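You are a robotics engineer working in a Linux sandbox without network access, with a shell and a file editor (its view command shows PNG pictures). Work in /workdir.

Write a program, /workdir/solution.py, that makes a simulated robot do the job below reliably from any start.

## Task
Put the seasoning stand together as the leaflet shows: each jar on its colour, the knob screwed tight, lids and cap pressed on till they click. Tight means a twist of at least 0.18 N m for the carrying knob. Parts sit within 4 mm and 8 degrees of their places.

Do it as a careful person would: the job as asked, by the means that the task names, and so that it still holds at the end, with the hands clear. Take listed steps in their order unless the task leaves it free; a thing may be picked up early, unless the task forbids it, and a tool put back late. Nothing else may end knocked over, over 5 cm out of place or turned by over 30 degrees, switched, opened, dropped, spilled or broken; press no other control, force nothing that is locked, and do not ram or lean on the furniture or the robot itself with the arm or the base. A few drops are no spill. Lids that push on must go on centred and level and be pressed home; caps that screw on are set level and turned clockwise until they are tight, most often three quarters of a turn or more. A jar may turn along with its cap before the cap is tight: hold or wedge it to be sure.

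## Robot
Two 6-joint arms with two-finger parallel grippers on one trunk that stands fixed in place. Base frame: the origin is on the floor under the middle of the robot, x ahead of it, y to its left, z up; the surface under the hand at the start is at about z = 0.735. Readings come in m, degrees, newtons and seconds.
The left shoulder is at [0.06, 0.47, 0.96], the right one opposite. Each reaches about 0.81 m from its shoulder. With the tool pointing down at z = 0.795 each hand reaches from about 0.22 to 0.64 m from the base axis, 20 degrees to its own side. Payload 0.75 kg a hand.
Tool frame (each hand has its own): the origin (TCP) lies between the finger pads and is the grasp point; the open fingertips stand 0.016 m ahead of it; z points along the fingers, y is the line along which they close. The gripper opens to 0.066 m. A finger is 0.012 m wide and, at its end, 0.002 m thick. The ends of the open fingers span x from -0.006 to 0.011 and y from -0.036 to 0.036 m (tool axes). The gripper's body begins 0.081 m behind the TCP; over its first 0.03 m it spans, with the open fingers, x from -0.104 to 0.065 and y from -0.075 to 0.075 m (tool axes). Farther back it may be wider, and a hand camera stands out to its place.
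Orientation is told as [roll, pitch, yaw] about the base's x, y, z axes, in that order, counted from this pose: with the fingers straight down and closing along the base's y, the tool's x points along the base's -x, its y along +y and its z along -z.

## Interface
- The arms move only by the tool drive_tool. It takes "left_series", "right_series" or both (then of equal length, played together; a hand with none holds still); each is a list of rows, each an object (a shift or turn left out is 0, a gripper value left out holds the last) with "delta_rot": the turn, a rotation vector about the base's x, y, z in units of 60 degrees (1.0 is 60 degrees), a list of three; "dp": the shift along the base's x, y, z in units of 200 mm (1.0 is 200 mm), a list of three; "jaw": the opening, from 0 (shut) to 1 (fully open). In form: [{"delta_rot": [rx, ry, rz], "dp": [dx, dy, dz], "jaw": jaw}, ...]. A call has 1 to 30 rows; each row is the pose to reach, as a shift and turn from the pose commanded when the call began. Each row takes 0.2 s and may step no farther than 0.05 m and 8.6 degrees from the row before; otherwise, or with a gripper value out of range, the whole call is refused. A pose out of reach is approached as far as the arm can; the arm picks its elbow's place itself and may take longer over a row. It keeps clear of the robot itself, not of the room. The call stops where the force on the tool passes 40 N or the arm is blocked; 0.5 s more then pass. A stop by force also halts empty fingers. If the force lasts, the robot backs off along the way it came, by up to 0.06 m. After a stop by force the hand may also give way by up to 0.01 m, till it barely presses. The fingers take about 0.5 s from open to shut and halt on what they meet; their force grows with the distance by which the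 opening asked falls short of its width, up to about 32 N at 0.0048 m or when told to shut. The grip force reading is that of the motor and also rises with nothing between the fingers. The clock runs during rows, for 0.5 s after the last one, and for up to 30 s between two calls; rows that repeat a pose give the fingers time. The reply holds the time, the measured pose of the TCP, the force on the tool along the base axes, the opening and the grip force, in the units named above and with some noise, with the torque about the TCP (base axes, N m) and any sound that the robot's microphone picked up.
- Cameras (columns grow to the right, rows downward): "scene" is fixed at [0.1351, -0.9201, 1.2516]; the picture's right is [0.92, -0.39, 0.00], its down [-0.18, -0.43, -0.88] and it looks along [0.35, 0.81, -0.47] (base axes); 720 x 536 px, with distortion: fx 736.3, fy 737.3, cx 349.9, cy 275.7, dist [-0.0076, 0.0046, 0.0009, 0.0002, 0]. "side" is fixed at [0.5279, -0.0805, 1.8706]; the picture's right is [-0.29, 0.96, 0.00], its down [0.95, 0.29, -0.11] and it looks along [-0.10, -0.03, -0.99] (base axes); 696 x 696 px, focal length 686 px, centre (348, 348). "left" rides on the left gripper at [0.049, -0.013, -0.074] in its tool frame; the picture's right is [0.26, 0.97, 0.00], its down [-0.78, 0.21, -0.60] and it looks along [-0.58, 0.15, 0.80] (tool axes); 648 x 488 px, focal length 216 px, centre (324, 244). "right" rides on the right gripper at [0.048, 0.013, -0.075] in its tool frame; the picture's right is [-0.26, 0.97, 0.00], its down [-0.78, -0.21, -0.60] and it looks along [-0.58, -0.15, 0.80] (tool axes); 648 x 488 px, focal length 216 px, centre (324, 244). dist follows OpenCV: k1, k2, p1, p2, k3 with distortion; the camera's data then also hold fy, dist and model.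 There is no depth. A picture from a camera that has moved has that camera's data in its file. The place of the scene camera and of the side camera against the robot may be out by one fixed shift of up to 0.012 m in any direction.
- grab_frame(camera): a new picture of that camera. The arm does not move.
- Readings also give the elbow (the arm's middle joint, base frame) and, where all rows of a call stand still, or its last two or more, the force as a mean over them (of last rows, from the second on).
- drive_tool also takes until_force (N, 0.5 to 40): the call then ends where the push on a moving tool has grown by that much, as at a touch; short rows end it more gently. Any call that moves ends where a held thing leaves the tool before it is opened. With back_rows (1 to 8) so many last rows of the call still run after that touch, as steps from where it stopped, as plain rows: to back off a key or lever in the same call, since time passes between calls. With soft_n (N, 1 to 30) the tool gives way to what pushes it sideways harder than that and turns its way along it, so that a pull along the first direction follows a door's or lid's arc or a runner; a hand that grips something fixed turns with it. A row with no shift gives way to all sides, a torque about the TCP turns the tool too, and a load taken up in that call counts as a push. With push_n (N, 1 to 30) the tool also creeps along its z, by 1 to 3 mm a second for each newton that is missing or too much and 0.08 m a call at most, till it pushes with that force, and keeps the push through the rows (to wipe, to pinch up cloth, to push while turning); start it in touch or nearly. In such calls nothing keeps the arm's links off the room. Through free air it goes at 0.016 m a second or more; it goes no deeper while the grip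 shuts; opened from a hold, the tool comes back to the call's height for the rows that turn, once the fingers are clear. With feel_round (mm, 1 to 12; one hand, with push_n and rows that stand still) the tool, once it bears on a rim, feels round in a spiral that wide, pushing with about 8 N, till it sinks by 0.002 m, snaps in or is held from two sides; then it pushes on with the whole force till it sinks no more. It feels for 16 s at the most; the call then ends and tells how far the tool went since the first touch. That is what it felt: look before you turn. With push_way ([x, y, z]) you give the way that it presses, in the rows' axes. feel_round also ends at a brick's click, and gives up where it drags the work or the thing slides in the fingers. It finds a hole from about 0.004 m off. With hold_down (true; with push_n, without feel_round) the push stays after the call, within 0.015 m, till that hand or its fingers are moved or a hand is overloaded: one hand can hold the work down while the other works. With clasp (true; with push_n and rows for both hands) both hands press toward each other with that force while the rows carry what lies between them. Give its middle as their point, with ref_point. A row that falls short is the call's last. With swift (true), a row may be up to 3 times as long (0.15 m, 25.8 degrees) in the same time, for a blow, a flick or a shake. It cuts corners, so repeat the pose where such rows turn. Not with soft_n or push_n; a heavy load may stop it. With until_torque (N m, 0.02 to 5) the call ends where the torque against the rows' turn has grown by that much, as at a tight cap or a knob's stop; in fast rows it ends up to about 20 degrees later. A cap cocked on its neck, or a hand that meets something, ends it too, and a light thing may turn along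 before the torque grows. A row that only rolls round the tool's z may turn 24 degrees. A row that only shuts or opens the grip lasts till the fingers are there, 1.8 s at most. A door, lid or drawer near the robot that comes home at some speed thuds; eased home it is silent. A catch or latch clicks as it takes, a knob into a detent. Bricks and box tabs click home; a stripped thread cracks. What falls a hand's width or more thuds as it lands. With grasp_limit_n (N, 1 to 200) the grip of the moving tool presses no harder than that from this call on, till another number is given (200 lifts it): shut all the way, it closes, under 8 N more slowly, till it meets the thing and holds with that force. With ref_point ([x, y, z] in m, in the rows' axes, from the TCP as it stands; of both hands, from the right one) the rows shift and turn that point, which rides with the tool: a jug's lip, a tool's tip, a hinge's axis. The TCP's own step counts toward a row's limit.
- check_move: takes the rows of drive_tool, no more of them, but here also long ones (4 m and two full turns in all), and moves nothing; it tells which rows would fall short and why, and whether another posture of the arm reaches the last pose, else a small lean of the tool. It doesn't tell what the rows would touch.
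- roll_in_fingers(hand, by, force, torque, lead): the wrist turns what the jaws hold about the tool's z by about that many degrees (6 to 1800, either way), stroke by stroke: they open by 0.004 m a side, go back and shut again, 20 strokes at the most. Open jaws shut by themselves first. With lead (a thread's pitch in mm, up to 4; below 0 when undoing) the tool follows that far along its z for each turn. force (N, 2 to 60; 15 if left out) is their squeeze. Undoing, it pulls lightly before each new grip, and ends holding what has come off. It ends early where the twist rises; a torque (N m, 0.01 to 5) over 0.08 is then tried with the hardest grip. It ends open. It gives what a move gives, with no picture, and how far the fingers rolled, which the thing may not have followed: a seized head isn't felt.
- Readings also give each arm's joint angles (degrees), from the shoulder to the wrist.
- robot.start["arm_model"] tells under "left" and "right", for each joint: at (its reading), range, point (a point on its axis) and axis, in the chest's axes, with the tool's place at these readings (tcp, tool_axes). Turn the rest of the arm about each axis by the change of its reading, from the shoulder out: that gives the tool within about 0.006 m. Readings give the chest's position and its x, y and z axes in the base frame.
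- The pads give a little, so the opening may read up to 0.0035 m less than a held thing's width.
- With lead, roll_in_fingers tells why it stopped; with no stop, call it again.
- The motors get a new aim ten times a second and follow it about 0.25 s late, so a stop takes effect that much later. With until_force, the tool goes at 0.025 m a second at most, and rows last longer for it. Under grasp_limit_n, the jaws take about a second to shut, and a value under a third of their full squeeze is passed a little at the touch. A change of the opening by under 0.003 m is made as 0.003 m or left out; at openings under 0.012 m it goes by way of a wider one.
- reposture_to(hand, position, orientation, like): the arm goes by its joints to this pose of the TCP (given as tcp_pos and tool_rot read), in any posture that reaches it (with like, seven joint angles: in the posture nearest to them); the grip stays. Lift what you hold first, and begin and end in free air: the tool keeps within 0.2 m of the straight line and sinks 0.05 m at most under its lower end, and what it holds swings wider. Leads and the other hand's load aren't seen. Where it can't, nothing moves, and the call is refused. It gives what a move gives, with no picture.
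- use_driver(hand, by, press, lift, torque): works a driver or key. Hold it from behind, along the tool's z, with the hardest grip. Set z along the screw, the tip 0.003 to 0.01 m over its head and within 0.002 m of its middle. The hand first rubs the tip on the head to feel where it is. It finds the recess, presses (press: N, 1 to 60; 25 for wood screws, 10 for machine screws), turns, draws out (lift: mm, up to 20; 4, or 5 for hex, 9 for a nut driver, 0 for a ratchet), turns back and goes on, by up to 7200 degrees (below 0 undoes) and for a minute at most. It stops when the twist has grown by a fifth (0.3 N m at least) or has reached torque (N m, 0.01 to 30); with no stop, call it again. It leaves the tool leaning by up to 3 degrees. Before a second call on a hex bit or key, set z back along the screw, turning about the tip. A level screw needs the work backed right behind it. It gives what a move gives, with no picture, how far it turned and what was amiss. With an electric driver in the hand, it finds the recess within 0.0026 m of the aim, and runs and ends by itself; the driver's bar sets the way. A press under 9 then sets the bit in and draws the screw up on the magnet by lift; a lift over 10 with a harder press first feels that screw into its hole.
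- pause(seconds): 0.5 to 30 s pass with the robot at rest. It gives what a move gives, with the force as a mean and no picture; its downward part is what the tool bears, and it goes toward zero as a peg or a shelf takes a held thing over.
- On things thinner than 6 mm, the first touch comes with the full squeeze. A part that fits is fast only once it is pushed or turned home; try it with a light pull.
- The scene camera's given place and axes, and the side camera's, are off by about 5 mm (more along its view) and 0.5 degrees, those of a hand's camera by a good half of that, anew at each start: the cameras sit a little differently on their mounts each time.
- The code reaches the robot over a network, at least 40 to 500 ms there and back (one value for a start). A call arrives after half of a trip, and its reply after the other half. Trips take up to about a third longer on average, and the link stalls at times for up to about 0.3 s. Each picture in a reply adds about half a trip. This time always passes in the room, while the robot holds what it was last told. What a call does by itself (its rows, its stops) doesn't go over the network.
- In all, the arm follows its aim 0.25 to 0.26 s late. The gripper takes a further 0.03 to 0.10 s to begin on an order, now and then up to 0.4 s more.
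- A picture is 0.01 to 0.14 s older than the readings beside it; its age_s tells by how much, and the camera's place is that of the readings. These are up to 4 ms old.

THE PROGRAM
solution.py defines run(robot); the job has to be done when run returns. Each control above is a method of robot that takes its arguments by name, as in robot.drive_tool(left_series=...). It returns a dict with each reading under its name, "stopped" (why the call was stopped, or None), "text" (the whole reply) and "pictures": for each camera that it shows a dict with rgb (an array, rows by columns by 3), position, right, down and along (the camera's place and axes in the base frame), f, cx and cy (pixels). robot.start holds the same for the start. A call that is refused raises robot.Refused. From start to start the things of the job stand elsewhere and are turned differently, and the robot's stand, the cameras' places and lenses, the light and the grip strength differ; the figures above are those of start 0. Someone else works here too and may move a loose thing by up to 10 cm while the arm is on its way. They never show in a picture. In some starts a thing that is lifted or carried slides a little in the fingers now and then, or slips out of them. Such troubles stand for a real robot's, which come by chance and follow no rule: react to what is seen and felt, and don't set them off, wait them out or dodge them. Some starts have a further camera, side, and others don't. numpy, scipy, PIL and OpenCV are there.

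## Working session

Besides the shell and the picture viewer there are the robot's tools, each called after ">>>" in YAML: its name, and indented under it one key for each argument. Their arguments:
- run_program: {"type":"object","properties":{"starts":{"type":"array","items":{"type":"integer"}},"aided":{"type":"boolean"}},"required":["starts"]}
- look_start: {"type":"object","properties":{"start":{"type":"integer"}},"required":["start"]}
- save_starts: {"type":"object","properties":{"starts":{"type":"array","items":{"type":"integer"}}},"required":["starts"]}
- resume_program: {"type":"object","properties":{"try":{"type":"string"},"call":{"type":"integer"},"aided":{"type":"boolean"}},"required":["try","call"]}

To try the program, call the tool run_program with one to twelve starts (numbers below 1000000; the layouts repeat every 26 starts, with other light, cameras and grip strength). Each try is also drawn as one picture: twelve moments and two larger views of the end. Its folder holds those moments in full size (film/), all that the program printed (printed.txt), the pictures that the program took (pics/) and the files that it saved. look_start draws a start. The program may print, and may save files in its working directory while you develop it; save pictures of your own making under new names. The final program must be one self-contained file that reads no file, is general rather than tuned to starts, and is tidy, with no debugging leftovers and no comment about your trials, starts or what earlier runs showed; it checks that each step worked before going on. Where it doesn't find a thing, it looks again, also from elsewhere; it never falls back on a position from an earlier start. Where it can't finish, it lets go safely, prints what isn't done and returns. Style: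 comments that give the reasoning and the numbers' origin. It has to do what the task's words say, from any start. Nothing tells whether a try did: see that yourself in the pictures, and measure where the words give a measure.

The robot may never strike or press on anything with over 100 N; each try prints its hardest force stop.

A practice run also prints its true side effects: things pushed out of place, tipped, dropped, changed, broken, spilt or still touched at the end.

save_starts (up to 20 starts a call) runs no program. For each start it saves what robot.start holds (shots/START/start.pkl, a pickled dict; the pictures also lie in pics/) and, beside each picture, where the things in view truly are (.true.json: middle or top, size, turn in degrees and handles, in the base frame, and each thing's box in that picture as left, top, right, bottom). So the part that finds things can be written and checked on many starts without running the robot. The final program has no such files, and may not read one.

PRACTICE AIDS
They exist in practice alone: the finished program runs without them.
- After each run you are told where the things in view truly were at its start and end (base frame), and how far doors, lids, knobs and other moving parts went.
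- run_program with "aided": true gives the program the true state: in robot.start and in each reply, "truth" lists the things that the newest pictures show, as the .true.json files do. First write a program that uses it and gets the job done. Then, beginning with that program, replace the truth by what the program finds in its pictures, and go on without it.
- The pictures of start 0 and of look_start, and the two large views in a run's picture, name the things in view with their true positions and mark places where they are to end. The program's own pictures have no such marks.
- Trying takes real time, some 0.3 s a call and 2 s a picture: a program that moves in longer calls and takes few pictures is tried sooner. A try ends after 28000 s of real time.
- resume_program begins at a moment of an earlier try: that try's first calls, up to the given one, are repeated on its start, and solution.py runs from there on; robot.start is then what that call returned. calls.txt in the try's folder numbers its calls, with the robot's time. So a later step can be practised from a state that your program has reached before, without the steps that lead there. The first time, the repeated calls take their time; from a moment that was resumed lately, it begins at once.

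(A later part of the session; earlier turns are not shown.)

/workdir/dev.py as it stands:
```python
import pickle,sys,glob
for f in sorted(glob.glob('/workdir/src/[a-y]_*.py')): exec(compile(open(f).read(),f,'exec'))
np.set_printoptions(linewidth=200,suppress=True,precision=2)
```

```bash
cd /workdir && cat src/j_find.py
```

```text
# ---------------------------------------------------------------- finding things

def grid(x0, x1, y0, y1, step):
    return np.array([(x, y, 0) for x in np.arange(x0, x1, step) for y in np.arange(y0, y1, step)])


def outline_scores(view, solids, motions, most, covers=()):
    """How well the solids' edges lie on the picture's after each of many small motions, and the share in sight."""
    points, tangents = visible_edges(view, solids, covers, most=most)
    if len(points) < 8:
        return np.zeros((2, len(motions)))
    along = view.project(points + 1e-4 * tangents) - view.project(points)
    ways = np.round(np.arctan2(along[:, 1], along[:, 0]) / (np.pi / 8)).astype(int) % 8
    found = []
    for batch in np.array_split(motions, 1 + len(motions) // 400):
        pixels = view.project(apply(batch, points))
        x, y = np.moveaxis((pixels + 0.5).clip(0, view.size - 1).astype(int), -1, 0)
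        shown = view.shows(pixels)
        found.append([(view.edge_map[y, x, ways] * shown).sum(1) / (100 * (shown.sum(1) + 4)), shown.mean(1)])
    return np.hstack(found)


def find_bench(view):
    """The mat's pose in the scene camera's picture, wherever it lies within the arms' reach."""
    best = []
    for angle in np.arange(-6, 7, 2) * DEG:
        pose, shifts = frame(rot_z(angle), [0.48, 0, MAT_TOP]), frame(pos=grid(-0.12, 0.12, -0.3, 0.3, 5 * MM))
        scores = np.prod(outline_scores(view, [(shape, pose) for shape in BENCH.seen + BASE.seen], shifts, 150), 0)
        best.append((scores.max(), shifts[scores.argmax()] @ pose))
    return max(best, key=lambda found: found[0])[1]


# A part's colour as log(R/G), log(B/G) and log(G), each less the mat's in the same picture, which takes out
# the camera's cast; then the radius and height (mm) of a ring of points that lie within that colour.
TINTS = {"spoon": (0.53, -0.49, -0.3, 3, 45), "plate": (0.38, -0.42, 0.3, 9, 5), "pot": (-0.49, 0.49, -0.5, 6, 35),
         "cap": (0.37, -0.85, 0, 7, 12), "pickle": (0.05, -0.47, 0.1, 12, 30), "chilli": (0.72, -0.26, -0.2, 12, 30),
         "sugar": (0.24, 0.09, 0.5, 12, 30), "lid": (0.25, 0.14, -0.1, 19, 9), "knob": (0.56, -0.09, -0.4, 8, 78),
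         "peanut": (0.38, -0.19, 0.2, 12, 30), "spacer": (0.42, -0.28, 0.1, 7, 20)}


def ground(world, places, skip):
    """The height of what a part would lie on at each place."""
    heights = np.full(len(places), TABLE_TOP)
    for thing in {world.bench, world.base, world.plate} - {skip}:
        slab, local = thing.kind.seen[0], apply(inverse(thing.pose), places)
        over = ((local > slab.low) & (local < slab.high))[:, :2].all(1)
        heights[over] = np.maximum(heights[over], thing.pose[2, 3] + slab.high[2])
    return heights


def mat_pixels(world, view):
    mat = apply(world.bench.pose, grid(-0.08, 0.19, -0.41, 0.41, 10 * MM))
    pixels = view.project(mat[ground(world, mat, None) < MAT_TOP + 5 * MM])
    return pixels[view.shows(pixels)]


class Search:
    """Looks for a part in pictures taken from several sides: by its colour first, then by its outline."""

    def __init__(self, world, views, thing):
        self.world, self.views, self.thing, self.kind = world, views, thing, thing.kind
        *tint, radius, height = TINTS[thing.name.split()[0]]
        self.ring = circle(0, 0, height * MM, radius * MM)[::max(3, int(radius)), :3]
        self.colours = [self.colour_map(view, tint) for view in views]
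        self.others = [other for other in world.known() if other is not thing]

    def colour_map(self, view, tint):
        logs = np.log(view.smooth + 4)
        logs = np.dstack([logs[..., 0] - logs[..., 1], logs[..., 2] - logs[..., 1], logs[..., 1]])
        mat = view.pick(logs, mat_pixels(self.world, view))
        # Of what lies there, the greener half is mat for sure.
        off = logs - np.median(mat[mat[:, 0] <= np.median(mat[:, 0])], 0) - tint
        return np.float16(np.exp(-0.5 * ((off / [0.14, 0.12 + 0.15 * abs(tint[1]), 0.9]) ** 2).sum(2)))

    def colour(self, poses):
        """How well the colour suits each pose in each picture, and how much that picture counts."""
        points, found = apply(poses, self.ring), []
        for view, colours in zip(self.views, self.colours):
            pixels = view.project(points)
            shown = view.shows(pixels).mean(1)
            near = (0.25 / np.linalg.norm(points[:, 0] - view.eye, axis=1)).clip(0, 1) ** 2
            found.append([view.pick(colours, pixels).mean(1, dtype=float), near * shown ** 2])
        return np.moveaxis(found, 1, 0)

    def scores(self, pose, motions, covered=False):
        """How well the part suits the pictures after each motion; if covered, with an eye to what stands in front of it."""
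        colours, weights = self.colour(motions @ pose)
        outlines, covers = np.zeros(colours.shape), [solid for other in self.others if covered for solid in other.seen()]
        bare = np.array([1.01 - hidden(apply(pose, self.kind.skin), view.eye, covers, -1 * MM).mean() for view in self.views])
        weights *= (bare / bare.max())[:, None] ** 3
        for k in np.argsort(-weights.mean(1))[:5]:
            outlines[k], shown = outline_scores(self.views[k], [(shape, pose) for shape in self.kind.seen], motions, 30, covers)
            weights[k] *= shown
        weights *= outlines != 0
        return (weights * outlines * (0.25 + colours)).sum(0) / (weights.sum(0) + 0.3)

    def resting(self):
        """The ways in which the part may rest, each with its middle over the origin and its lowest point at zero."""
        rots = [np.eye(3)] if self.kind is not PLATE else list(rot_z(np.arange(-40, 41, 4) * DEG))
        if self.kind not in (LID, PLATE):
            rots += list(rot_z(np.arange(0, 360, 20) * DEG) @ rot_y(np.pi / 2))
        poses = frame(np.array(rots)) @ shift(*-self.kind.middle)
        poses[:, 2, 3] -= apply(poses, self.kind.skin)[..., 2].min(1)
        return poses

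    def free(self, middles, margin):
        """Which of these places no other part takes up. One of the same kind would be found a second time."""
        return np.min([distance_to(other.kind, other.pose, middles) - (other.kind is self.kind) * 3 * MM
                       for other in self.others], 0) > margin

    def candidates(self, places):
        places[:, 2] = ground(self.world, places, self.thing)
        found = []
        for pose in self.resting():
            free = self.free(places + apply(pose, self.kind.middle), 2 * MM)
            colours, weights = self.colour(frame(pos=places[free]) @ pose)
            likely = places[free][(colours * weights).sum(0) > 0.3 * weights.sum(0) + 0.02]
            # An outline hardly changes within 60 mm, so the places share it tile by tile.
            tiles = np.floor(likely[:, :2] / (60 * MM)) @ [1, 100]
            for tile in np.unique(tiles):
                here = likely[tiles == tile]
                middle = here.mean(0)
                scores = self.scores(shift(*middle) @ pose, frame(pos=here - middle))
                found.append((scores.max(), shift(*here[scores.argmax()]) @ pose))
        return sorted(found, key=lambda candidate: -candidate[0])

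    def refine(self, pose, grounded=True):
        """Random tries round a pose, ever closer: the part may also lean on the mat's edge."""
        for size in (1, 1, 0.6, 0.35, 0.2):
            steps = self.world.rng.normal(size=(200, 6)) * size * np.r_[[2.5 * MM] * 3, [6 * DEG] * 3]
            steps[0], middle = 0, apply(pose, self.kind.middle)
            motions = frame(Rotation.from_rotvec(steps[:, 3:]).as_matrix(), middle + steps[:, :3]) @ shift(*-middle)
            if grounded:  # it has to touch the ground, and would rather have its middle low
                points = apply(motions @ pose, self.kind.skin)
                under = ground(self.world, points.reshape(-1, 3), self.thing).reshape(points.shape[:2])
                motions[:, 2, 3] -= (points[..., 2] - under).min(1)
            scores = self.scores(pose, motions, covered=True) - 15 * grounded * (apply(motions, middle)[:, 2] - middle[2])
            pose = motions[scores.argmax()] @ pose
        return scores.max(), pose

    def right_way_round(self, pose):
        """A lying jar's contents look alike from both ends; the empty neck of the glass tells where its mouth is.

        The neck is faint, so the contents are first fitted closely in each picture.
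        The spacer is alike at both ends, and easier to stand up if its top lies toward the robot.
        """
        if pose[2, 2] > 0.5 or self.kind not in (JAR, SPACER):
            return pose
        body, middle = self.kind.seen[0], apply(pose, self.kind.middle)
        flip, votes = frame(rot_y(np.pi), [0, 0, body.profile[:, 1].sum()]), -pose[0, 2]
        if self.kind is JAR:
            cov, votes = spread(np.array([3, 3, 7]) * MM, 3 * DEG, pose[:3, :3]), 0
            for view, weight in zip(self.views, self.colour(pose[None])[1][:, 0]):
                fitted = fit(view, [(body, pose)], view.covers(), cov, middle, self.world.rng).motion @ pose
                for sign, end in ((1, fitted), (-1, fitted @ flip)):
                    votes += sign * weight * np.prod(outline_scores(view, [(NECK, end)], np.eye(4)[None], 60, [(body, end)]))
        return pose if votes >= 0 else pose @ flip

    def best(self, places, hints=()):
        """The score and pose of the likeliest find among these places, or at one of the poses hinted at."""
        found = [self.refine(pose) for _, pose in self.candidates(places)[:6]] + [self.refine(pose, False) for pose in hints]
        found = [(score, pose) for score, pose in found if self.free(apply(pose, self.kind.middle)[None], 0)]
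        score, pose = max(found, key=lambda find: find[0], default=(0, np.eye(4)))
        return score, self.right_way_round(pose)


def viewpoint(world, point, away):
    """The arm and pose that point at a place from so far away with least strain. There the fingers don't hide it."""
    options = []
    for arm in world.arms:
        way = point - SHOULDERS[arm.side]
        poses = np.array([pointing(point, np.arctan2(way[1], way[0]) * share, tilt * DEG) @ shift(0, 0, -away)
                          for share in (0.4, 0.7, 1) for tilt in range(0, 51, 5)])
        costs = posture_costs(arm, poses, 0) + np.where(clearance(world, poses, hand_balls(FULLY_OPEN)) < FAR, 9, 0)
        options.append((costs.min(), arm.side, arm, poses[costs.argmin()]))
    return min(options)[2:]


def look_round(world, places, away=0.2):
    """Pictures of places on the bench (x, y in mm) from above, all placed by the bench as it is known in the end."""
    places = np.clip(places, [-200, -480], [130, 360]) * MM
    stations, views = [viewpoint(world, apply(world.bench.pose, [x, y, 0]), away) for x, y in places], []
    for arm in dict.fromkeys(arm for arm, _ in stations):
        rest(world, world.other(arm))
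        arm.opening = FULLY_OPEN
        for pose in (pose for user, pose in stations if user is arm):
            free_move(world, arm, pose)
            view = world.look(arm)
            if view.placed and len(mat_pixels(world, view)) > 30:
                views.append((view, inverse(world.bench.pose) @ view.pose))
    for view, pose in views:
        view.pose = world.bench.pose @ pose
    return [view for view, _ in views]


# A picture shows about 180 by 400 mm of the table clear of the fingers, so these show every place at least twice.
# Each arm begins where the base or the plate is in sight, which place its camera best.
STATIONS = [(-40, -60), (-40, 140), (-40, 300), (110, 260), (130, 90), (130, -80), (130, -240), (130, -400), (0, -400),
            (0, -240), (-140, -400), (-140, -260), (-140, -120), (-140, 40)]
# What has been dropped may have rolled to the table's front edge or its ends.
OUTSKIRTS = [(-140, 200), (-100, 360), (-200, 330), (-200, 170), (-200, 20), (-200, -140), (-200, -300), (-200, -460)]
# The score of a find: true ones reach 0.33 to 0.6, look-alikes 0.3 at the most. Near that line, a closer look decides.
FAINT, LIKELY, PLAIN = 0.18, 0.31, 0.36


def locate(world, thing, views, places, hints=()):
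    """Search pictures for a part and, if it is there, note its pose. Gives whether it was found."""
    def search(views, places, hints):
        return Search(world, views, thing).best(places, hints) if views else (0, np.eye(4))

    score, pose = search(views, places, hints)
    lying, middle = pose[2, 2] < 0.5, apply(pose, thing.kind.middle)
    if score > FAINT and (score < PLAIN or lying and thing.kind is JAR):  # a jar's glass shows only from close by
        at, along = apply(inverse(world.bench.pose), middle)[:2] / MM, pose[:2, 2] if lying else np.array([0, 1])
        close = look_round(world, [at + reach * along - [15, 0] for reach in (-45, 0, 45)], 0.14)
        score, pose = search(close, grid(-0.03, 0.03, -0.03, 0.03, 4 * MM) + middle, [pose])
    if score > LIKELY:
        world.put(thing, pose, spread(2.5 * MM, (1 if thing is world.plate else 3) * DEG))
    return score > LIKELY


def table(world, front=-0.23, left=0.44):
    """Places on the table, out to so far in front of and to the left of the bench's origin."""
    return apply(world.bench.pose, grid(front, 0.25, -0.58, left, 4 * MM))


def find_again(world, thing, spots=()):
    """Look for a part round where it was last, then everywhere. It may also be in or on top of one of the spots."""
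    seats, found = [(spot.seat, spot.mouths) for spot in spots], False
    hints = [shift(0, 0, up) @ seat for seat, _ in seats for up in (0, 9.5 * MM)]
    if thing in world.stand:
        world.stand.remove(thing)
    if thing.place is not None:
        was, middle = thing.pose, thing.middle
        seats, hints = [(was, thing.mouths)] + seats, [was] + hints
        thing.holder, thing.place, thing.mouths = None, was if thing is world.plate else None, ()
        places = apply(inverse(world.bench.pose), middle)[:2] / MM + [(-70, -60), (50, -60), (50, 60), (-70, 60)]
        found = locate(world, thing, look_round(world, places), grid(-0.15, 0.15, -0.15, 0.15, 4 * MM) + middle, hints)
    if found or locate(world, thing, look_round(world, STATIONS + OUTSKIRTS), table(world, -0.31, 0.58), hints):
        for seat, mouths in seats:
            if mouths and np.linalg.norm((thing.pose - seat)[:2, 3]) < 6 * MM:
                thing.mouths = mouths
        if any(mouth.on in world.stand for mouth in thing.mouths):
            world.stand.append(thing)


def find_stand(world):
    """The stand has been pushed. Search for its outline round where it was; all that is on it has gone along."""
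    views, found = look_round(world, STATIONS[:2] + [(-40, -200)]), []
    shifts = frame(pos=grid(-0.11, 0.11, -0.11, 0.11, 3 * MM))
    for angle in np.arange(-30, 31, 2) * DEG:
        motion = nudge(np.r_[0, 0, 0, 0, 0, angle], world.base.middle)
        solids = [(shape, motion @ pose) for part in world.stand for shape, pose in part.seen()]
        scores = sum((np.prod(outline_scores(view, solids, shifts, 80), 0) for view in views), np.zeros(len(shifts)))
        found.append((scores.max(), shifts[scores.argmax()] @ motion))
    motion = max(found, key=lambda find: find[0])[1]
    for part in world.stand:
        part.place = motion @ part.place
    world.jostle(4 * MM)
    look_round(world, STATIONS[:1])


def lay_out(world):
    """Find the bench. The base, the plate and the spoons are laid out on it in holders, which the hand cameras go on to check."""
    bench = world.bench
    bench.place = find_bench(View(world.robot.start["pictures"]["scene"]))
    world.doubt(bench, spread([15 * MM, 30 * MM, 0], [0, 0, 1 * DEG]))  # that camera looks along y, at a low angle
    world.put(world.base, bench.pose, spread([3 * MM, 3 * MM, 0], [0, 0, 1 * DEG]))
    world.put(world.plate, bench.pose @ shift(*np.array(RAILS) * MM), spread([3 * MM, 3 * MM, 0.5 * MM], [0, 0, 1 * DEG]))
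    for k, at in enumerate(COLLARS):
        spoon, spot = world.add(f"spoon {k + 1}", SPOON), collar(world, at)
        world.put(spoon, spot.seat, spread([0.7 * MM, 0.7 * MM, 0.3 * MM], [1.5 * DEG, 1.5 * DEG, 4 * DEG]))
        spoon.mouths = spot.mouths
    # The most striking parts are listed, and so looked for, first: then the plainer can't be taken for them.
    for name, kind in {"pot": POT, "cap": CAP, "pickle jar": JAR, "chilli jar": JAR, "sugar jar": JAR,
                       **{f"lid {k + 1}": LID for k in range(4)}, "knob": KNOB, "peanut jar": JAR, "spacer": SPACER}.items():
        world.add(name, kind)


def survey(world):
    """Look for all the loose parts; for those that aren't found, look again from nearer by."""
    for away in (0.2, 0.16):
        missing = [thing for thing in world.things if thing.place is None]
        try:
            views = look_round(world, STATIONS, away) if missing else []
            for thing in missing:
                locate(world, thing, views, table(world))
        except Missed as trouble:
            print(f"Setback: {trouble}")
```

```bash
cd /workdir && cat s1.py s4.py zdev.py zlog.py ev.sh lg.sh; ls runs
```

```text
from dev import *
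import dev,time,re,os
exec(open('/workdir/zdev.py').read(),dev.__dict__); dev.World.look=dev._look
from dev import *
def spoon_states():
    out=[]
    for d in sorted(glob.glob('runs/02[125]_start*')):
        m=re.search(r'^(\d+) BRING spoon',open(d+'/log.txt').read(),re.M)
        if m: out.append(d+'/b%04d.state'%int(m.group(1)))
    return out
def dry(f,verbose=False):
    W,names=restore(None,f); steps=[s for s in leaflet(W) if s.text.startswith('spoon')]; done=[]; txt=[]
    for _,parts,goal in steps:
        for k in range(4):
            moves={t:plan_move(W,t,goal) for t in parts if t not in done}; t=min(moves,key=lambda t:moves[t].cost); m=moves[t]
            if m.arm is None: txt.append('NONE'); done.append(t); t.place=goal.seat; break
            T=t.pose@m.tool; sk=np.arctan2(m.grip.pose[0,1],m.grip.pose[1,1])
            where='G' if m.to is goal else 'pot' if m.to.on is W.base and m.to.seat[2,2]<0.99 else 'own%s'%(m.to.offset[:2,3]/MM).round() if m.to.on is W.base else 'c%d'%round((m.to.offset[1,3]/MM-194.7)/60)
            txt.append('%s%s p%d k%d>%s %.1f'%(t.name[-1],m.arm.side[0].upper(),round(np.arccos(-m.grip.pose[2,2])/DEG),round((np.arctan2(m.grip.pose[1,1],m.grip.pose[0,1])/DEG+90)%180-90),where,m.cost))
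            t.place=m.to.seat; t.mouths=m.to.mouths
            if m.to is goal: done.append(t); W.stand.append(t); break
    return (W.bench.pose[:2,3]/MM).round(),txt
if __name__=='__main__':
    for f in spoon_states()[int(sys.argv[1])::int(sys.argv[2])]:
        t0=time.time(); b,txt=dry(f); print(f[5:17],b,' | '.join(txt),'%.0fs'%(time.time()-t0),flush=True)
from s1 import *
W,names=restore(None,'runs/025_start207/b0075.state'); t=named(W,'cap')
extra=grips_of(CAP,[((-3.5,0,16),0,30,5)],range(44,55,2)); print(len(extra))
for G in (GRIPS[CAP],extra):
  for x in (625,635,645,655,662):
    row=[]
    for y in range(-75,76,15):
        t.place=shift(x*MM,y*MM,MAT_TOP); spot=Spot(t,inverse(t.pose)@squared(t.kind,t.pose))
        row.append(min(best_hold(W,t,a,g,spot,72)[0] for a in W.arms for g in G if 0.5<-g.pose[2,0]<0.85))
    print(x,np.round(row))


# ================= development harness =================
import pickle,time,os,traceback
np.set_printoptions(linewidth=200,suppress=True,precision=1)
SC=np.r_[[MM]*3,[DEG]*3]
class Rec:
    def __init__(s,robot): s.r=robot; s.start=robot.start; s.Refused=robot.Refused; s.n=0; s.log=[]; s.truth=robot.start.get('truth'); s.t0=time.time()
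    def __getattr__(s,k):
        if k.startswith('__'): raise AttributeError(k)
        def call(**kw):
            out=getattr(s.r,k)(**kw); s.n+=1
            if out.get('truth'): s.truth=out['truth']
            s.log.append((s.n,k,kw,{a:b for a,b in out.items() if a not in('pictures','text')}))
            if s.n>1700: raise KeyboardInterrupt
            if out.get('stopped'): log('   STOP',out['stopped'][:110])
            for l in out.get('text','').split('\n'):
                if k!='grab_frame' and not any(l.startswith(p) for p in ('t:','left_','right_','chest','left joints','right joints','stopped','stops so far')) and l.strip(): log('   >',l[:200])
            return out
        return call
def overlay(W,view,things,k=1.5):
    im=cv2.resize(view.rgb[...,::-1],None,fx=k,fy=k,interpolation=cv2.INTER_CUBIC)
    for t,col in zip(things,[(255,255,0),(255,0,255),(0,255,255),(0,0,255),(0,255,0)]*9):
        P,T=visible_edges(view,t.seen(),W.covers(view,t),spacing=5)
        for u in (view.project(P)+0.5)*k-0.5: cv2.circle(im,(int(u[0]*16),int(u[1]*16)),13,col,-1,cv2.LINE_AA,4)
    return im
def snap(W,view,tag=''):
    im=overlay(W,view,list(view.fits)); cv2.putText(im,'%d %s '%(W.robot.n,tag)+' '.join('%s %.2f'%(t.name,f.share) for t,f in view.fits.items()),(5,22),0,0.7,(255,255,255),2)
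    cv2.imwrite('s%04d.jpg'%W.robot.n,im[:560],[1,88])
class _P(pickle.Pickler):
    def persistent_id(s,o):
        if isinstance(o,Rec): return 'robot'
        if isinstance(o,Kind): return next(k for k,v in KINDS.items() if v is o)
        if isinstance(o,type) and o.__name__ in ('World','Arm','Drive','Thing','Mouth','Spot'): return 'class '+o.__name__
class _U(pickle.Unpickler):
    def persistent_load(s,p): return s.robot if p=='robot' else globals()[p[6:]] if p.startswith('class ') else KINDS[p]
def save(W,name,extra=None):
    with open(name+'.state','wb') as f: _P(f).dump((W.robot.n,W,extra))
KINDS=dict(bench=BENCH,base=BASE,plate=PLATE,spacer=SPACER,knob=KNOB,sugar=JAR,chilli=JAR,pickle=JAR,peanut=JAR,lid=LID,pot=POT,cap=CAP,spoon=SPOON)
def restore(robot,path):
    u=_U(open(path,'rb')); u.robot=robot; n,W,extra=u.load()
    if robot: robot.n=n
    return W,extra
def named(W,n): return next(t for t in W.things if t.name==n)
def tell(W,n):
    for t in W.robot.truth:
        if n in t['name']: print('    truth',t['name'],np.array(t['centre'])/MM,'tilt',t['tilt'],'yaw',t['yaw'])
_look=World.look
def _look2(W,a,*th):
    v=_look(W,a,*th); snap(W,v); return v
World.look=_look2
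def inhand(t):
    p=t.place; return 'foot %s axis %s'%(p[:3,3]/MM,np.arcsin(p[:3,2])/DEG)
def rel(W,t):
    p=inverse(W.base.pose if t is not W.base else W.bench.pose)@t.pose; return '%s foot %s tilt %s'%(t.name,p[:3,3]/MM,np.arcsin(p[:2,2])/DEG)+(' yaw %.1f'%(np.arctan2(p[1,0],p[0,0])/DEG) if t.kind in (PLATE,SPOON,BASE) else '')
def desc(t,m):
    if m.arm is None: return 'NONE'
    T=t.pose@m.tool; q=m.arm.joints_for(T); gp=apply(m.grip.pose,GRIP_POINT)
    return '%s(z%.1f): %s at%s pitch %d q%s op %d cost %.1f to %s z%.1f'%(t.name,t.pose[2,2],m.arm.side,(gp/MM).round(),round(np.arcsin(-m.grip.pose[2,0])/DEG),(q/DEG).round(),m.opening/MM,m.cost,(m.to.pose[:3,3]/MM).round(),m.to.pose[2,2])
_F=[None]
def log(*a):
    if _F[0] is None: _F[0]=open('log.txt','w')
    print(_R[0].n,*a,file=_F[0],flush=True)
_R=[None]; STAT=[]
def wrap_fn(owner,name,before=None,after=None):
    f=owner[name] if isinstance(owner,dict) else getattr(owner,name)
    def g(*a,**k):
        if before: before(*a,**k)
        r=f(*a,**k)
        if after: after(r,*a,**k)
        return r
    if isinstance(owner,dict): owner[name]=g
    else: setattr(owner,name,g)
G=globals()
def truth_of(W,t):
    T=[x for x in (W.robot.truth or []) if t.name.split()[0] in x['name'] and ('lid' in x['name'])==(t.kind is LID)]
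    if not T: return ''
    x=min(T,key=lambda x:np.linalg.norm(x['centre']-t.middle)); return ' TRUE d%s tilt %s yaw %s'%(((x['centre']-t.middle)/MM).round(),x['tilt'],x['yaw'])
wrap_fn(G,'take',lambda W,t,m:log('TAKE',desc(t,m)),lambda r,W,t,m:log('  held',inhand(t),m.arm.width))
wrap_fn(G,'locate',None,lambda r,W,t,*a:log('LOCATE',t.name,r,*([(t.middle/MM).round(),'axis',t.pose[:3,2].round(2).tolist(),truth_of(W,t)] if r else [])))
wrap_fn(Search,'best',None,lambda r,S,*a:log('  best',S.thing.name,'%.2f'%r[0]))
wrap_fn(G,'shut_in',None,lambda r,W,s:log('EARLY',*[t.name for t in r]))
def _rec(W,tr,g):
    log('RECOVER',tr,[t.name for t in tr.lost]); STAT.append(1)
    if len(STAT)>7: raise KeyboardInterrupt
wrap_fn(G,'recover',_rec)
wrap_fn(Carry,'__init__',None,None)
wrap_fn(Carry,'approach',lambda c:log('  carry cost %.1f q'%c.cost,(c.arm.joints_for(c.tool(c.spot.pose[:3,3]))/DEG).round(),'op',round(c.opening/MM)))
def _off(c,m): return (c.thing.pose[:3,3]-m.place)/MM
_M=[None]
wrap_fn(Carry,'enter',lambda c,m:_M.__setitem__(0,m),lambda r,c,m:log('  in',m.on.name,_off(c,m),inhand(c.thing)))
wrap_fn(Carry,'hover',None,lambda r,c,m,a:log('    hover',_off(c,m),'tilt',np.arcsin(c.thing.pose[:2,2])/DEG))
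wrap_fn(Carry,'move',None,lambda r,c,*a,**k:log('      sunk',_off(c,_M[0]),'F',c.arm.force.round()))
wrap_fn(Carry,'circle',None,lambda r,c,p,k:log('      circled',k/MM,_off(c,_M[0]),'F',c.arm.force.round()))
wrap_fn(G,'find_stand',None,lambda r,W:log('LOCATE stand',rel(W,W.base)))
_C=[None]
wrap_fn(Carry,'set_down',lambda c:_C.__setitem__(0,c))
wrap_fn(Carry,'press',None,lambda r,c:log('  press',r,_off(c,_M[0]),'F',c.arm.force.round()))
wrap_fn(Carry,'let_go',None,lambda r,c:log('  DONE',rel(c.world,c.thing),'|',rel(c.world,c.world.base),truth_of(c.world,c.thing)))
wrap_fn(Wrench,'stroke',None,lambda r,w:log('   stroke',r,'went %d'%((w.high-w.angle())/DEG),rel(w.world,w.knob),'|',rel(w.world,w.world.plate)[-8:],'|',rel(w.world,w.world.base)))
wrap_fn(World,'look',None,lambda v,W,a,*th:log('        look',' '.join('%s %d/%d'%(t.name,f.share*100,f.count) for t,f in v.fits.items())))
_DONE=[]
wrap_fn(G,'bring',lambda W,p,g,*a:(save(W,'b%04d'%W.robot.n,[t and t.name for t in _DONE]),log('BRING',p[0].name)),None)
RESUME=None
def run(robot):
    R=_R[0]=Rec(robot); W=None
    try:
        if RESUME:
            W,names=restore(R,RESUME); _DONE.extend(n and named(W,n) for n in names)
            for a in W.arms: a.read(robot.start)
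        else:
            W=World(R); lay_out(W); survey(W)
        steps=leaflet(W); assemble(W,steps,_DONE); withdraw(W)
        print('left',[step.text for step, thing in itertools.zip_longest(steps, _DONE) if not (thing and step.goal.holds(thing))])
    except BaseException: log(traceback.format_exc()); print(traceback.format_exc()[-400:])
    pickle.dump(R.log,open('log.pkl','wb')); print('done',sum(map(bool,_DONE)),'calls',R.n,'real',round(time.time()-R.t0),'cpu',round(time.process_time()))
#!/bin/bash
# ev.sh RUN [to] : compact events
awk -v b=${2:-9999} -v a=${3:-0} '$1<=b && $1>=a' /workdir/runs/$1/log.txt | grep -E "^[0-9]+ (TAKE|RECOVER|EARLY [a-z]|  DONE|   STOP|   >|  press|LOCATE .* False|Trace)" | grep -v "heard: snap" | sed -E 's/ +/ /g; s/\. / /g; s/\.\]/]/g; s/\[ /[/g; s/ tilt \[0 0\]//; s/stopped in row //; s/\(the readings.*//; s/; the commanded.*//; s/ op [0-9]+//; s/ at\[0 0 / @/; s/\| base foot/|B/; s/approached as far as the arm can//; s/TRUE d/T/; s/ yaw -?[0-9]+\.0$//' | cut -c1-${W:-135}
#!/bin/bash
# lg.sh RUN [from to] [all]
f=/workdir/runs/$1/log.txt
if [ -z "$2" ]; then grep -E "^[0-9]+ (TAKE|RECOVER|EARLY|  DONE|   STOP|   >|  press)" $f | cut -c1-${W:-170}
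else awk -v a=$2 -v b=$3 '$1>=a && $1<=b' $f | cut -c1-${W:-170}; fi
004_start0
005_start0
005_start20
005_start8
006_start0
007_start8
008_start1
008_start8
009_start1
009_start20
009_start8
010_start1
010_start25
010_start9
011_start1
011_start25
011_start9
012_start1
013_start1
014_start0
014_start1
014_start20
015_start54
015_start56
015_start58
015_start59
015_start62
015_start65
015_start66
015_start67
015_start68
015_start69
015_start70
015_start75
016_start0
016_start1
016_start13
016_start14
016_start2
016_start3
016_start6
016_start7
017_start0
018_start26
018_start28
018_start30
018_start32
018_start33
018_start35
018_start36
018_start38
018_start39
018_start41
018_start43
018_start47
019_start38
020_start104
020_start106
020_start108
020_start111
020_start113
020_start114
020_start117
020_start119
020_start121
020_start122
020_start125
020_start128
021_start131
021_start133
021_start135
021_start136
021_start138
021_start140
021_start141
021_start142
021_start144
021_start146
021_start149
021_start150
022_start152
022_start153
022_start155
022_start156
022_start158
022_start159
022_start161
022_start163
022_start164
022_start169
022_start170
022_start173
023_start175
023_start176
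023_start178
023_start180
023_start183
023_start186
023_start188
023_start189
023_start191
023_start193
023_start195
023_start198
024_start200
024_start201
024_start202
024_start203
024_start204
024_start205
024_start206
024_start207
024_start208
024_start209
024_start210
024_start211
025_start200
025_start202
025_start205
025_start206
025_start207
025_start209
```

```bash
cd /workdir && cp -r src src_bak7 && cat src/d_arm.py
```

```text
# ---------------------------------------------------------------- the arms
# Link lengths follow from robot.start["arm_model"]. Joint angles are counted alike for both arms:
# the tool's axes are Rz(q1) Ry(q2 + q3) Rz(q4) Ry(q5) Rz(q6).

SHOULDERS = {"left": np.array([0.06, 0.47, 0.96]), "right": np.array([0.06, -0.47, 0.96])}
UPPER_ARM, CRANK, FOREARM, HAND = 0.30594, np.arctan2(0.06, 0.3), 0.3, 0.1997
# Inside the joints' ranges, short of the straight elbow and the straight wrist, where small
# shifts of the tool take large turns of the joints.
LOWEST = np.array([-150, -95, 20, -82, 7, -162]) * DEG
HIGHEST = np.array([150, 69, 148, 82, 121, 162]) * DEG
# A joint that sticks breaks away only for a step of this size; sliding, it lands about this far off.
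LEAST_STEP = np.array([0.18, 0.12, 0.2, 0.1, 0.1, 0.15]) * DEG
LANDING = np.array([0.09, 0.15, 0.2, 0.0, 0.0, 0.0]) * DEG
GIVE = 1 / np.array([120, 245, 280, 57, 100, 15])  # how far each joint yields, in rad per N m
FINGERS_DOWN = np.diag([-1.0, 1, -1])
FULLY_OPEN = 0.066


def links(side, q):
    """The tool's pose, and a point on each joint's axis and its direction; q may be a stack."""
    waist = rot_z(q[..., 0])
    fore = waist @ rot_y(q[..., 1] + q[..., 2])
    rolled = fore @ rot_z(q[..., 3])
    tool = rolled @ rot_y(q[..., 4]) @ rot_z(q[..., 5])
    elbow = SHOULDERS[side] + UPPER_ARM * (waist @ rot_y(q[..., 1] + CRANK))[..., 2]
    wrist, shoulder = elbow + FOREARM * fore[..., 2], SHOULDERS[side] + 0 * elbow
    return (frame(tool, wrist + HAND * tool[..., 2]), np.stack([shoulder, shoulder, elbow, wrist, wrist, wrist], -2),
            np.stack([waist[..., 2], waist[..., 1], waist[..., 1], fore[..., 2], rolled[..., 1], tool[..., 2]], -2))


def forward(side, q):
    return links(side, q)[0]


def jacobian(side, q):
    tool, points, axes = links(side, q)
    return np.c_[np.cross(axes, tool[:3, 3] - points), axes].T


def backward(side, poses):
    """The joint angles (elbow up) for a pose or a stack of them; the elbow is straight where it is too far."""
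    way = poses[..., :3, 3] - HAND * poses[..., :3, 2] - SHOULDERS[side]
    cosine = (((way ** 2).sum(-1) - UPPER_ARM ** 2 - FOREARM ** 2) / (2 * UPPER_ARM * FOREARM)).clip(-1, 1)
    bend, waist = np.arccos(cosine), np.arctan2(way[..., 1], way[..., 0])
    lean = (np.arctan2(np.hypot(way[..., 0], way[..., 1]), way[..., 2])
            - np.arctan2(FOREARM * np.sin(bend), UPPER_ARM + FOREARM * cosine))
    m = np.swapaxes(rot_z(waist) @ rot_y(lean + bend), -1, -2) @ poses[..., :3, :3]
    return np.stack([waist, lean - CRANK, bend + CRANK, np.arctan2(m[..., 1, 2], m[..., 0, 2]),
                     np.arccos(m[..., 2, 2].clip(-1, 1)), np.arctan2(m[..., 2, 1], -m[..., 2, 0])], -1)


def leeway(q):
    """How far the joint nearest to its limit is from it."""
    return np.minimum(q - LOWEST, HIGHEST - q).min(-1)


def off_trunk(side, q):
    """How far the hand stays from the trunk's top front edge, which the robot won't let it touch."""
    balls = np.vstack([BODY, [(0, y, z, 22) for y in (-40, 40) for z in (-15, -55)]]) * MM
    beyond = apply(forward(side, q), balls[:, :3])[..., ::2] - [0.175, 0.825]
    return (np.linalg.norm(beyond.clip(0), axis=-1) + beyond.max(-1).clip(None, 0) - balls[:, 3]).min(-1)


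def pointing(position, bearing, tilt, roll=0.0):
    """A tool pose with the fingers tilted from straight down toward a bearing."""
    return frame(rot_z(bearing) @ rot_y(np.pi - tilt) @ rot_z(roll), position)


class Drive:
    """The pose that an arm is commanded to, and how far its joints stay behind that (a Kalman filter).

    Rows count from the commanded pose, which the readings don't tell. So that is estimated too, along
    with the load, each joint's sag per metre of lever, a remainder, and its friction as a multiple of the usual.
    """
    POSE, LOAD, REST = slice(0, 6), 6, np.arange(13, 19)

    def __init__(self, side, q):
        self.side = side
        self.state = np.r_[np.zeros(7), np.array([0, 2.5, 1.5, 0.3, 0.8, 0]) * DEG, np.zeros(6), np.ones(6)]
        self.cov = np.diag(np.r_[np.zeros(7), [0.7 * DEG] * 6, [0.15 * DEG] * 6, [0.2] * 6] ** 2)
        self.restart(q)

    def slack(self, q):
        """How far friction makes a sliding joint trail its aim as a rule; at the shoulder it grows with the reach."""
        reach = np.linalg.norm((forward(self.side, q)[:3, 3] - SHOULDERS[self.side])[:2])
        return np.array([0.26, 0.1 + 1.4 * reach, 0.38, 0.05, 0.07, 0.19]) * DEG

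    def rates(self, q, ways):
        lever = jacobian(self.side, q)[2]
        return np.c_[np.zeros((6, 6)), GIVE * lever, np.diag(lever), np.eye(6), np.diag(ways * self.slack(q))]

    def lead(self, q, ways=0):
        """How far ahead to aim joints that slide these ways (+1, -1, or 0 to stay)."""
        return self.rates(q, ways) @ self.state

    def by_pose(self, q):
        """How the joints turn for a shift along the base's axes and a turn about the tool's."""
        axes = np.eye(6)
        axes[3:, 3:] = forward(self.side, q)[:3, :3]
        return np.linalg.solve(jacobian(self.side, q), axes)

    def restart(self, q):
        """After a stop the robot holds on where it is, with an aim anywhere within the joints' play."""
        self.pose = forward(self.side, q + self.lead(q))
        root = np.linalg.inv(self.by_pose(q)) * np.array([0.5, 0.8, 0.6, 1.2, 0.8, 1.2]) * DEG
        self.cov[self.POSE], self.cov[:, self.POSE] = 0, 0
        self.cov[self.POSE, self.POSE] = root @ root.T

    def weigh(self, newtons):
        self.cov[self.LOAD], self.cov[:, self.LOAD] = 0, 0
        self.state[self.LOAD], self.cov[self.LOAD, self.LOAD] = newtons, newtons ** 2

    def learn(self, q, moved, ways):
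        """Take in where the joints landed in free air. One that stuck has more friction than it was given."""
        slid = np.abs(moved) > 0.07 * DEG
        ways = np.where(slid & ((ways == 0) | (np.abs(moved).max() < 2 * DEG)), np.sign(moved), ways)
        self.cov[self.REST, self.REST] += (0.005 * np.linalg.norm(moved) + 0.02 * DEG) ** 2
        rates = self.rates(q, ways)
        surprise = backward(self.side, self.pose) - q + 0.15 * DEG * ways * ~slid * (LANDING > 0) - rates @ self.state
        rates[:, self.POSE] = -self.by_pose(q)
        link = self.cov @ rates.T
        scatter = rates @ link + np.diag((0.2 * DEG + (ways == 0) * self.slack(q)) ** 2)
        if surprise @ np.linalg.solve(scatter, surprise) > 50:  # something is in the way
            self.cov[self.POSE, self.POSE] += spread(1 * MM, 0.3 * DEG)
            return
        gain = link @ np.linalg.inv(scatter)
        step = gain @ surprise
        self.cov = self.cov - gain @ link.T
        self.cov = (self.cov + self.cov.T) / 2
        self.pose = frame(self.pose[:3, :3] @ turn(step[3:6]), self.pose[:3, 3] + step[:3])
        self.state[6:] += step[6:]


class Arm:
    """One arm: its readings, its aim, and how its true pose differs from the readings."""
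    # The errors: joint offsets, joint gains, sag of three joints, a part that changes with the
    # posture, the shoulder's shift and turn, and the tool's shift.
    DOUBT = np.r_[[3.5 * DEG] * 6, [0.012] * 6, [0.7 * DEG] * 3, [0.25 * DEG] * 6, [4 * MM] * 3, [0.4 * DEG] * 3,
                  [2 * MM] * 3]
    LOCAL = slice(15, 21)

    def __init__(self, robot, side):
        self.robot, self.side = robot, side
        self.errors, self.clicks = np.zeros(len(self.DOUBT)), 0
        self.read(robot.start)
        self.drive, self.opening, self.held, self.looked_from = Drive(side, self.q), FULLY_OPEN, None, self.q

    def read(self, reply):
        side = self.side
        rot = Rotation.from_euler("xyz", reply[side + "_tool_rot"], degrees=True).as_matrix() @ FINGERS_DOWN
        q = np.array(reply[side + "_joint angles"])[[0, 1, 3, 4, 5, 6]] * DEG
        self.q = q * [-1, 1, 1, -1, 1, -1] if side == "left" else q
        self.refine(frame(rot, reply[side + "_tcp_pos"]), 0.06 * DEG)
        self.width, self.force = reply[side + "_gripper_width"], np.array(reply[side + "_wrist_force"])
        self.reply = reply
        self.clicks += any(sound in str(reply.get("heard")) for sound in ("snap", "click"))

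    def refine(self, pose, turn_doubt):
        """Joint readings are good to 0.05 degrees only; the tool's pose, good to 0.15 mm, sharpens them."""
        rates = jacobian(self.side, self.q) * 0.05 * DEG
        gain = rates.T @ np.linalg.inv(rates @ rates.T + spread(0.15 * MM, turn_doubt))
        self.q = self.q + 0.05 * DEG * gain @ difference(pose, forward(self.side, self.q))

    @staticmethod
    def joint_terms(q):
        """How each of the first 21 errors turns each joint."""
        terms, joints = np.zeros(q.shape + (21,)), np.arange(6)
        terms[..., joints, joints] = terms[..., joints, joints + 15] = 1
        terms[..., joints, joints + 6] = q - [0, 0.4, 1, 0, 1.2, 0]
        terms[..., [1, 2, 4], [12, 13, 14]] = np.sin(np.cumsum(q[..., [1, 2, 4]], -1) + [CRANK, 0, 0])
        return terms

    def true_pose(self, q=None):
        q = self.q if q is None else q
        return (nudge(self.errors[21:27], SHOULDERS[self.side])
                @ forward(self.side, q + self.joint_terms(q) @ self.errors[:21]) @ shift(*self.errors[27:]))

    def true_rates(self, pivot):
        """How each error shifts and turns the tool, told about a pivot."""
        terms, pose = self.joint_terms(self.q), self.true_pose()
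        by_joints = jacobian(self.side, self.q + terms @ self.errors[:21]) @ terms
        return np.c_[carry(pose[:3, 3], pivot) @ by_joints, carry(SHOULDERS[self.side], pivot),
                     np.vstack([pose[:3, :3], np.zeros((3, 3))])]

    def joints_for(self, poses):
        """The readings at which the tool truly has a pose, or each of a stack of poses."""
        q = backward(self.side, inverse(nudge(self.errors[21:27], SHOULDERS[self.side])) @ poses
                     @ shift(*-self.errors[27:]))
        read = q
        for _ in range(3):
            read = q - self.joint_terms(read) @ self.errors[:21]
        return read

    def send(self, aims, **options):
        """Send the motors through a list of poses. Gives why the robot stopped, or None."""
        poses = [self.drive.pose]
        for aim in aims:  # a row may be 50 mm and 8.6 degrees long
            start, step = poses[-1], difference(aim, poses[-1])
            count = int(max(np.linalg.norm(step[:3]) / (48 * MM), np.linalg.norm(step[3:]) / (8.3 * DEG))) + 1
            poses += [nudge(step * k / count, start[:3, 3]) @ start for k in range(1, count + 1)]
        for first in range(0, len(poses) - 1, 30):
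            part = poses[first + 1:first + 31]
            steps = [difference(pose, poses[first]) for pose in part]
            rows = [{"dp": (step[:3] / 0.2).tolist(), "delta_rot": (step[3:] / (60 * DEG)).tolist(),
                     "jaw": float(self.opening / FULLY_OPEN)} for step in steps]
            self.read(self.robot.drive_tool(**{self.side + "_series": rows}, **options))
            self.drive.pose = part[-1]
            if self.reply["stopped"] or "out of reach" in self.reply["text"]:
                self.drive.restart(self.q)
                return self.reply["stopped"] or "out of reach"
        return None

    def follow(self, path, touching=False, **options):
        """Take the joints through a list of postures, each aimed ahead by its sag and, if it is to move, its friction."""
        was, turned_at, ways, aims = self.q, self.q, np.zeros(6), []
        for q in path:
            gone = q - turned_at
            fresh = (np.abs(gone) > 0.6 * LEAST_STEP) | (gone * ways > 0)
            ways, turned_at = np.where(fresh, np.sign(gone), ways), np.where(fresh, q, turned_at)
            aims.append(turned_at + self.drive.lead(q, ways))
        stopped = self.send(forward(self.side, np.array(aims)), **options)
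        if not stopped and not touching:
            self.drive.learn(self.q, self.q - was, ways)
        return stopped

    def yielding(self, q, point, force):
        """How far past a posture the joints have to aim to bring a force to bear at a point of the tool frame.

        Simply aiming the tool deeper would push sideways too, for the arm is much softer in some directions.
        """
        tool = forward(self.side, q)
        return GIVE * ((carry(tool[:3, 3], apply(tool, point)) @ jacobian(self.side, q))[:3].T @ force)

    def push(self, q, point, force, rows=3):
        past = self.yielding(q, point, force)
        aim = q + self.drive.lead(q, np.tanh(past / (0.2 * DEG))) + past
        return self.send(forward(self.side, np.linspace(backward(self.side, self.drive.pose), aim, rows + 1)[1:]))

    def grip(self, opening, **options):
        self.opening = float(np.clip(opening, 0, FULLY_OPEN))
        return self.send([self.drive.pose] * 2, **options)
```

```bash
cd /workdir && export OMP_NUM_THREADS=1 OPENBLAS_NUM_THREADS=1; (timeout 500 python s1.py 0 2 > o1.txt 2>&1 &) ; timeout 500 python s1.py 1 2 > o2.txt 2>&1; sleep 20; cat o1.txt o2.txt
```

```text
021_start131 [480. -56.] 1L p9 k0>own[-35. 108.] 6.0 | 1R p27 k0>G 4.1 | 2L p9 k0>own[-35. 108.] 6.0 | 2R p27 k0>G 4.1 | 3L p18 k0>G 3.2 | 4L p9 k0>G 2.4 3s
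021_start135 [486. -66.] 1L p9 k0>own[-35. 108.] 6.4 | 1R p27 k-15>G 4.2 | 2L p9 k0>own[-35. 108.] 6.5 | 2R p27 k-15>G 4.2 | 4L p27 k15>G 4.2 | 3L p9 k0>G 2.6 3s
021_start138 [471. -54.] 2L p0 k0>own[-35. 108.] 5.2 | 2R p18 k0>G 2.9 | 1L p9 k0>own[-35. 108.] 5.2 | 1R p18 k0>G 2.9 | 3L p18 k0>G 3.0 | 4L p0 k0>G 2.3 3s
021_start141 [480. -52.] 1L p9 k0>own[-35. 108.] 6.0 | 1R p27 k0>G 4.1 | 2L p9 k0>own[-35. 108.] 6.1 | 2R p27 k0>G 4.2 | 3L p18 k0>G 3.2 | 4L p9 k0>G 2.4 3s
021_start144 [480.  -8.] 1L p0 k0>c0 10.2 | 1R p54 k0>G 8.3 | 4L p36 k15>G 8.6 | 2L p9 k0>G 2.6 | 3L p0 k0>G 2.2 7s
021_start149 [ 485. -107.] 1R p36 k-15>G 4.4 | 2L p18 k0>own[-35. 108.] 5.8 | 2R p18 k0>G 3.1 | 4L p27 k15>G 4.0 | 3L p18 k0>G 2.8 2s
022_start152 [486. -59.] 1L p9 k0>own[-35. 108.] 6.1 | 1R p27 k0>G 4.1 | 2L p9 k0>own[-35. 108.] 6.1 | 2R p27 k0>G 4.1 | 4L p18 k15>G 3.4 | 3L p9 k0>G 2.4 3s
022_start155 [482. -55.] 1L p9 k0>own[-35. 108.] 6.1 | 1R p27 k0>G 4.1 | 2L p9 k0>own[-35. 108.] 6.1 | 2R p27 k0>G 4.1 | 3L p18 k0>G 3.3 | 4L p9 k0>G 2.4 3s
022_start159 [480. -60.] 1L p9 k0>own[-35. 108.] 6.1 | 1R p18 k0>G 4.2 | 2L p9 k0>own[-35. 108.] 6.1 | 2R p18 k0>G 4.2 | 3L p18 k0>G 3.3 | 4L p9 k0>G 2.4 3s
022_start163 [482. 140.] 4L p18 k15>G 4.0 | 1L p9 k0>G 2.5 | 2L p0 k0>G 2.2 | 3L p9 k0>G 2.2 0s
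022_start169 [ 535. -110.] 1R p36 k-15>G 6.3 | 2L p9 k0>c0 7.2 | 2R p36 k0>G 4.4 | 4L p45 k15>G 6.2 | 3L p27 k15>G 3.7 2s
022_start173 [484. -54.] 1L p9 k0>own[-35. 108.] 6.0 | 1R p27 k0>G 4.1 | 2L p9 k0>own[-35. 108.] 6.0 | 2R p27 k0>G 4.1 | 3L p18 k0>G 3.1 | 4L p9 k0>G 2.4 3s
025_start202 [485. -54.] 1L p9 k0>own[-35. 108.] 6.1 | 1R p27 k0>G 4.1 | 2L p9 k0>own[-35. 108.] 6.1 | 2R p27 k0>G 4.2 | 3L p18 k0>G 3.3 | 4L p9 k0>G 2.4 3s
025_start207 [482. -56.] 1L p9 k0>own[-35. 108.] 6.1 | 1R p27 k0>G 4.1 | 2L p9 k0>own[-35. 108.] 6.1 | 2R p27 k0>G 4.1 | 4L p18 k15>G 3.4 | 3L p9 k0>G 2.4 2s
021_start133 [479. -61.] 1L p9 k0>own[-35. 108.] 6.1 | 1R p18 k0>G 3.8 | 2L p9 k0>own[-35. 108.] 6.1 | 2R p18 k0>G 3.8 | 3L p18 k0>G 3.1 | 4L p9 k0>G 2.3 3s
021_start136 [479. -56.] 1L p9 k0>own[-35. 108.] 6.0 | 1R p18 k0>G 3.8 | 2L p9 k0>own[-35. 108.] 6.1 | 2R p18 k0>G 3.8 | 3L p18 k0>G 3.3 | 4L p9 k0>G 2.4 3s
021_start140 [480.  -8.] 1L p0 k0>own[-35. 108.] 6.4 | 1R p27 k0>G 4.7 | 2L p0 k0>own[-35. 108.] 6.5 | 2R p27 k0>G 4.7 | 3L p9 k0>G 2.5 | 4L p0 k0>G 2.2 5s
021_start142 [482. -52.] 1L p9 k0>own[-35. 108.] 6.1 | 1R p27 k0>G 4.2 | 2L p9 k0>own[-35. 108.] 6.1 | 2R p27 k0>G 4.2 | 3L p18 k0>G 3.2 | 4L p9 k0>G 2.4 3s
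021_start146 [481. -58.] 1L p9 k0>own[-35. 108.] 6.0 | 1R p27 k0>G 4.1 | 2L p9 k0>own[-35. 108.] 6.1 | 2R p27 k0>G 4.1 | 4L p18 k15>G 3.4 | 3L p9 k0>G 2.3 2s
021_start150 [485. -55.] 1L p9 k0>own[-35. 108.] 6.0 | 1R p18 k0>G 3.8 | 2L p9 k0>own[-35. 108.] 6.0 | 2R p18 k0>G 3.7 | 3L p18 k0>G 3.2 | 4L p9 k0>G 2.4 3s
022_start153 [480. -55.] 1L p9 k0>own[-35. 108.] 5.9 | 1R p18 k0>G 4.0 | 2L p9 k0>own[-35. 108.] 6.0 | 2R p18 k0>G 3.9 | 3L p18 k0>G 3.1 | 4L p9 k0>G 2.4 3s
022_start158 [481.  40.] 4L p27 k0>own[ -35. -108.] 6.7 | 4R p18 k0>G 3.0 | 3L p27 k15>G 4.1 | 1L p0 k0>G 2.3 | 2L p0 k0>G 2.1 2s
022_start161 [487. -66.] 1L p9 k0>own[-35. 108.] 6.2 | 1R p18 k0>G 3.6 | 2L p9 k0>own[-35. 108.] 6.2 | 2R p18 k0>G 3.6 | 4L p27 k15>G 3.8 | 3L p9 k0>G 2.5 3s
022_start164 [474. -52.] 2L p0 k0>own[-35. 108.] 5.4 | 2R p18 k0>G 3.1 | 1L p9 k0>own[-35. 108.] 5.4 | 1R p18 k0>G 3.1 | 3L p18 k0>G 3.0 | 4L p0 k0>G 2.3 3s
022_start170 [481. -11.] 1L p0 k0>own[-35. 108.] 7.3 | 1R p27 k0>G 5.6 | 2L p0 k0>own[-35. 108.] 7.4 | 2R p27 k0>G 5.6 | 3L p9 k0>G 2.5 | 4L p0 k0>G 2.2 5s
025_start200 [ 489. -115.] 1R p36 k0>G 4.3 | 3L p0 k0>c0 5.8 | 3R p27 k0>G 3.6 | 4L p36 k15>G 4.6 | 2L p18 k0>G 2.9 2s
025_start206 [479. -57.] 1L p9 k0>own[-35. 108.] 6.1 | 1R p18 k0>G 4.0 | 2L p9 k0>own[-35. 108.] 6.1 | 2R p18 k0>G 3.9 | 4L p18 k15>G 3.4 | 3L p9 k0>G 2.4 3s
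025_start209 [481. -56.] 1L p9 k0>own[-35. 108.] 6.0 | 1R p27 k0>G 4.1 | 2L p9 k0>own[-35. 108.] 6.0 | 2R p27 k0>G 4.1 | 3L p18 k0>G 3.3 | 4L p9 k0>G 2.4 2s
```

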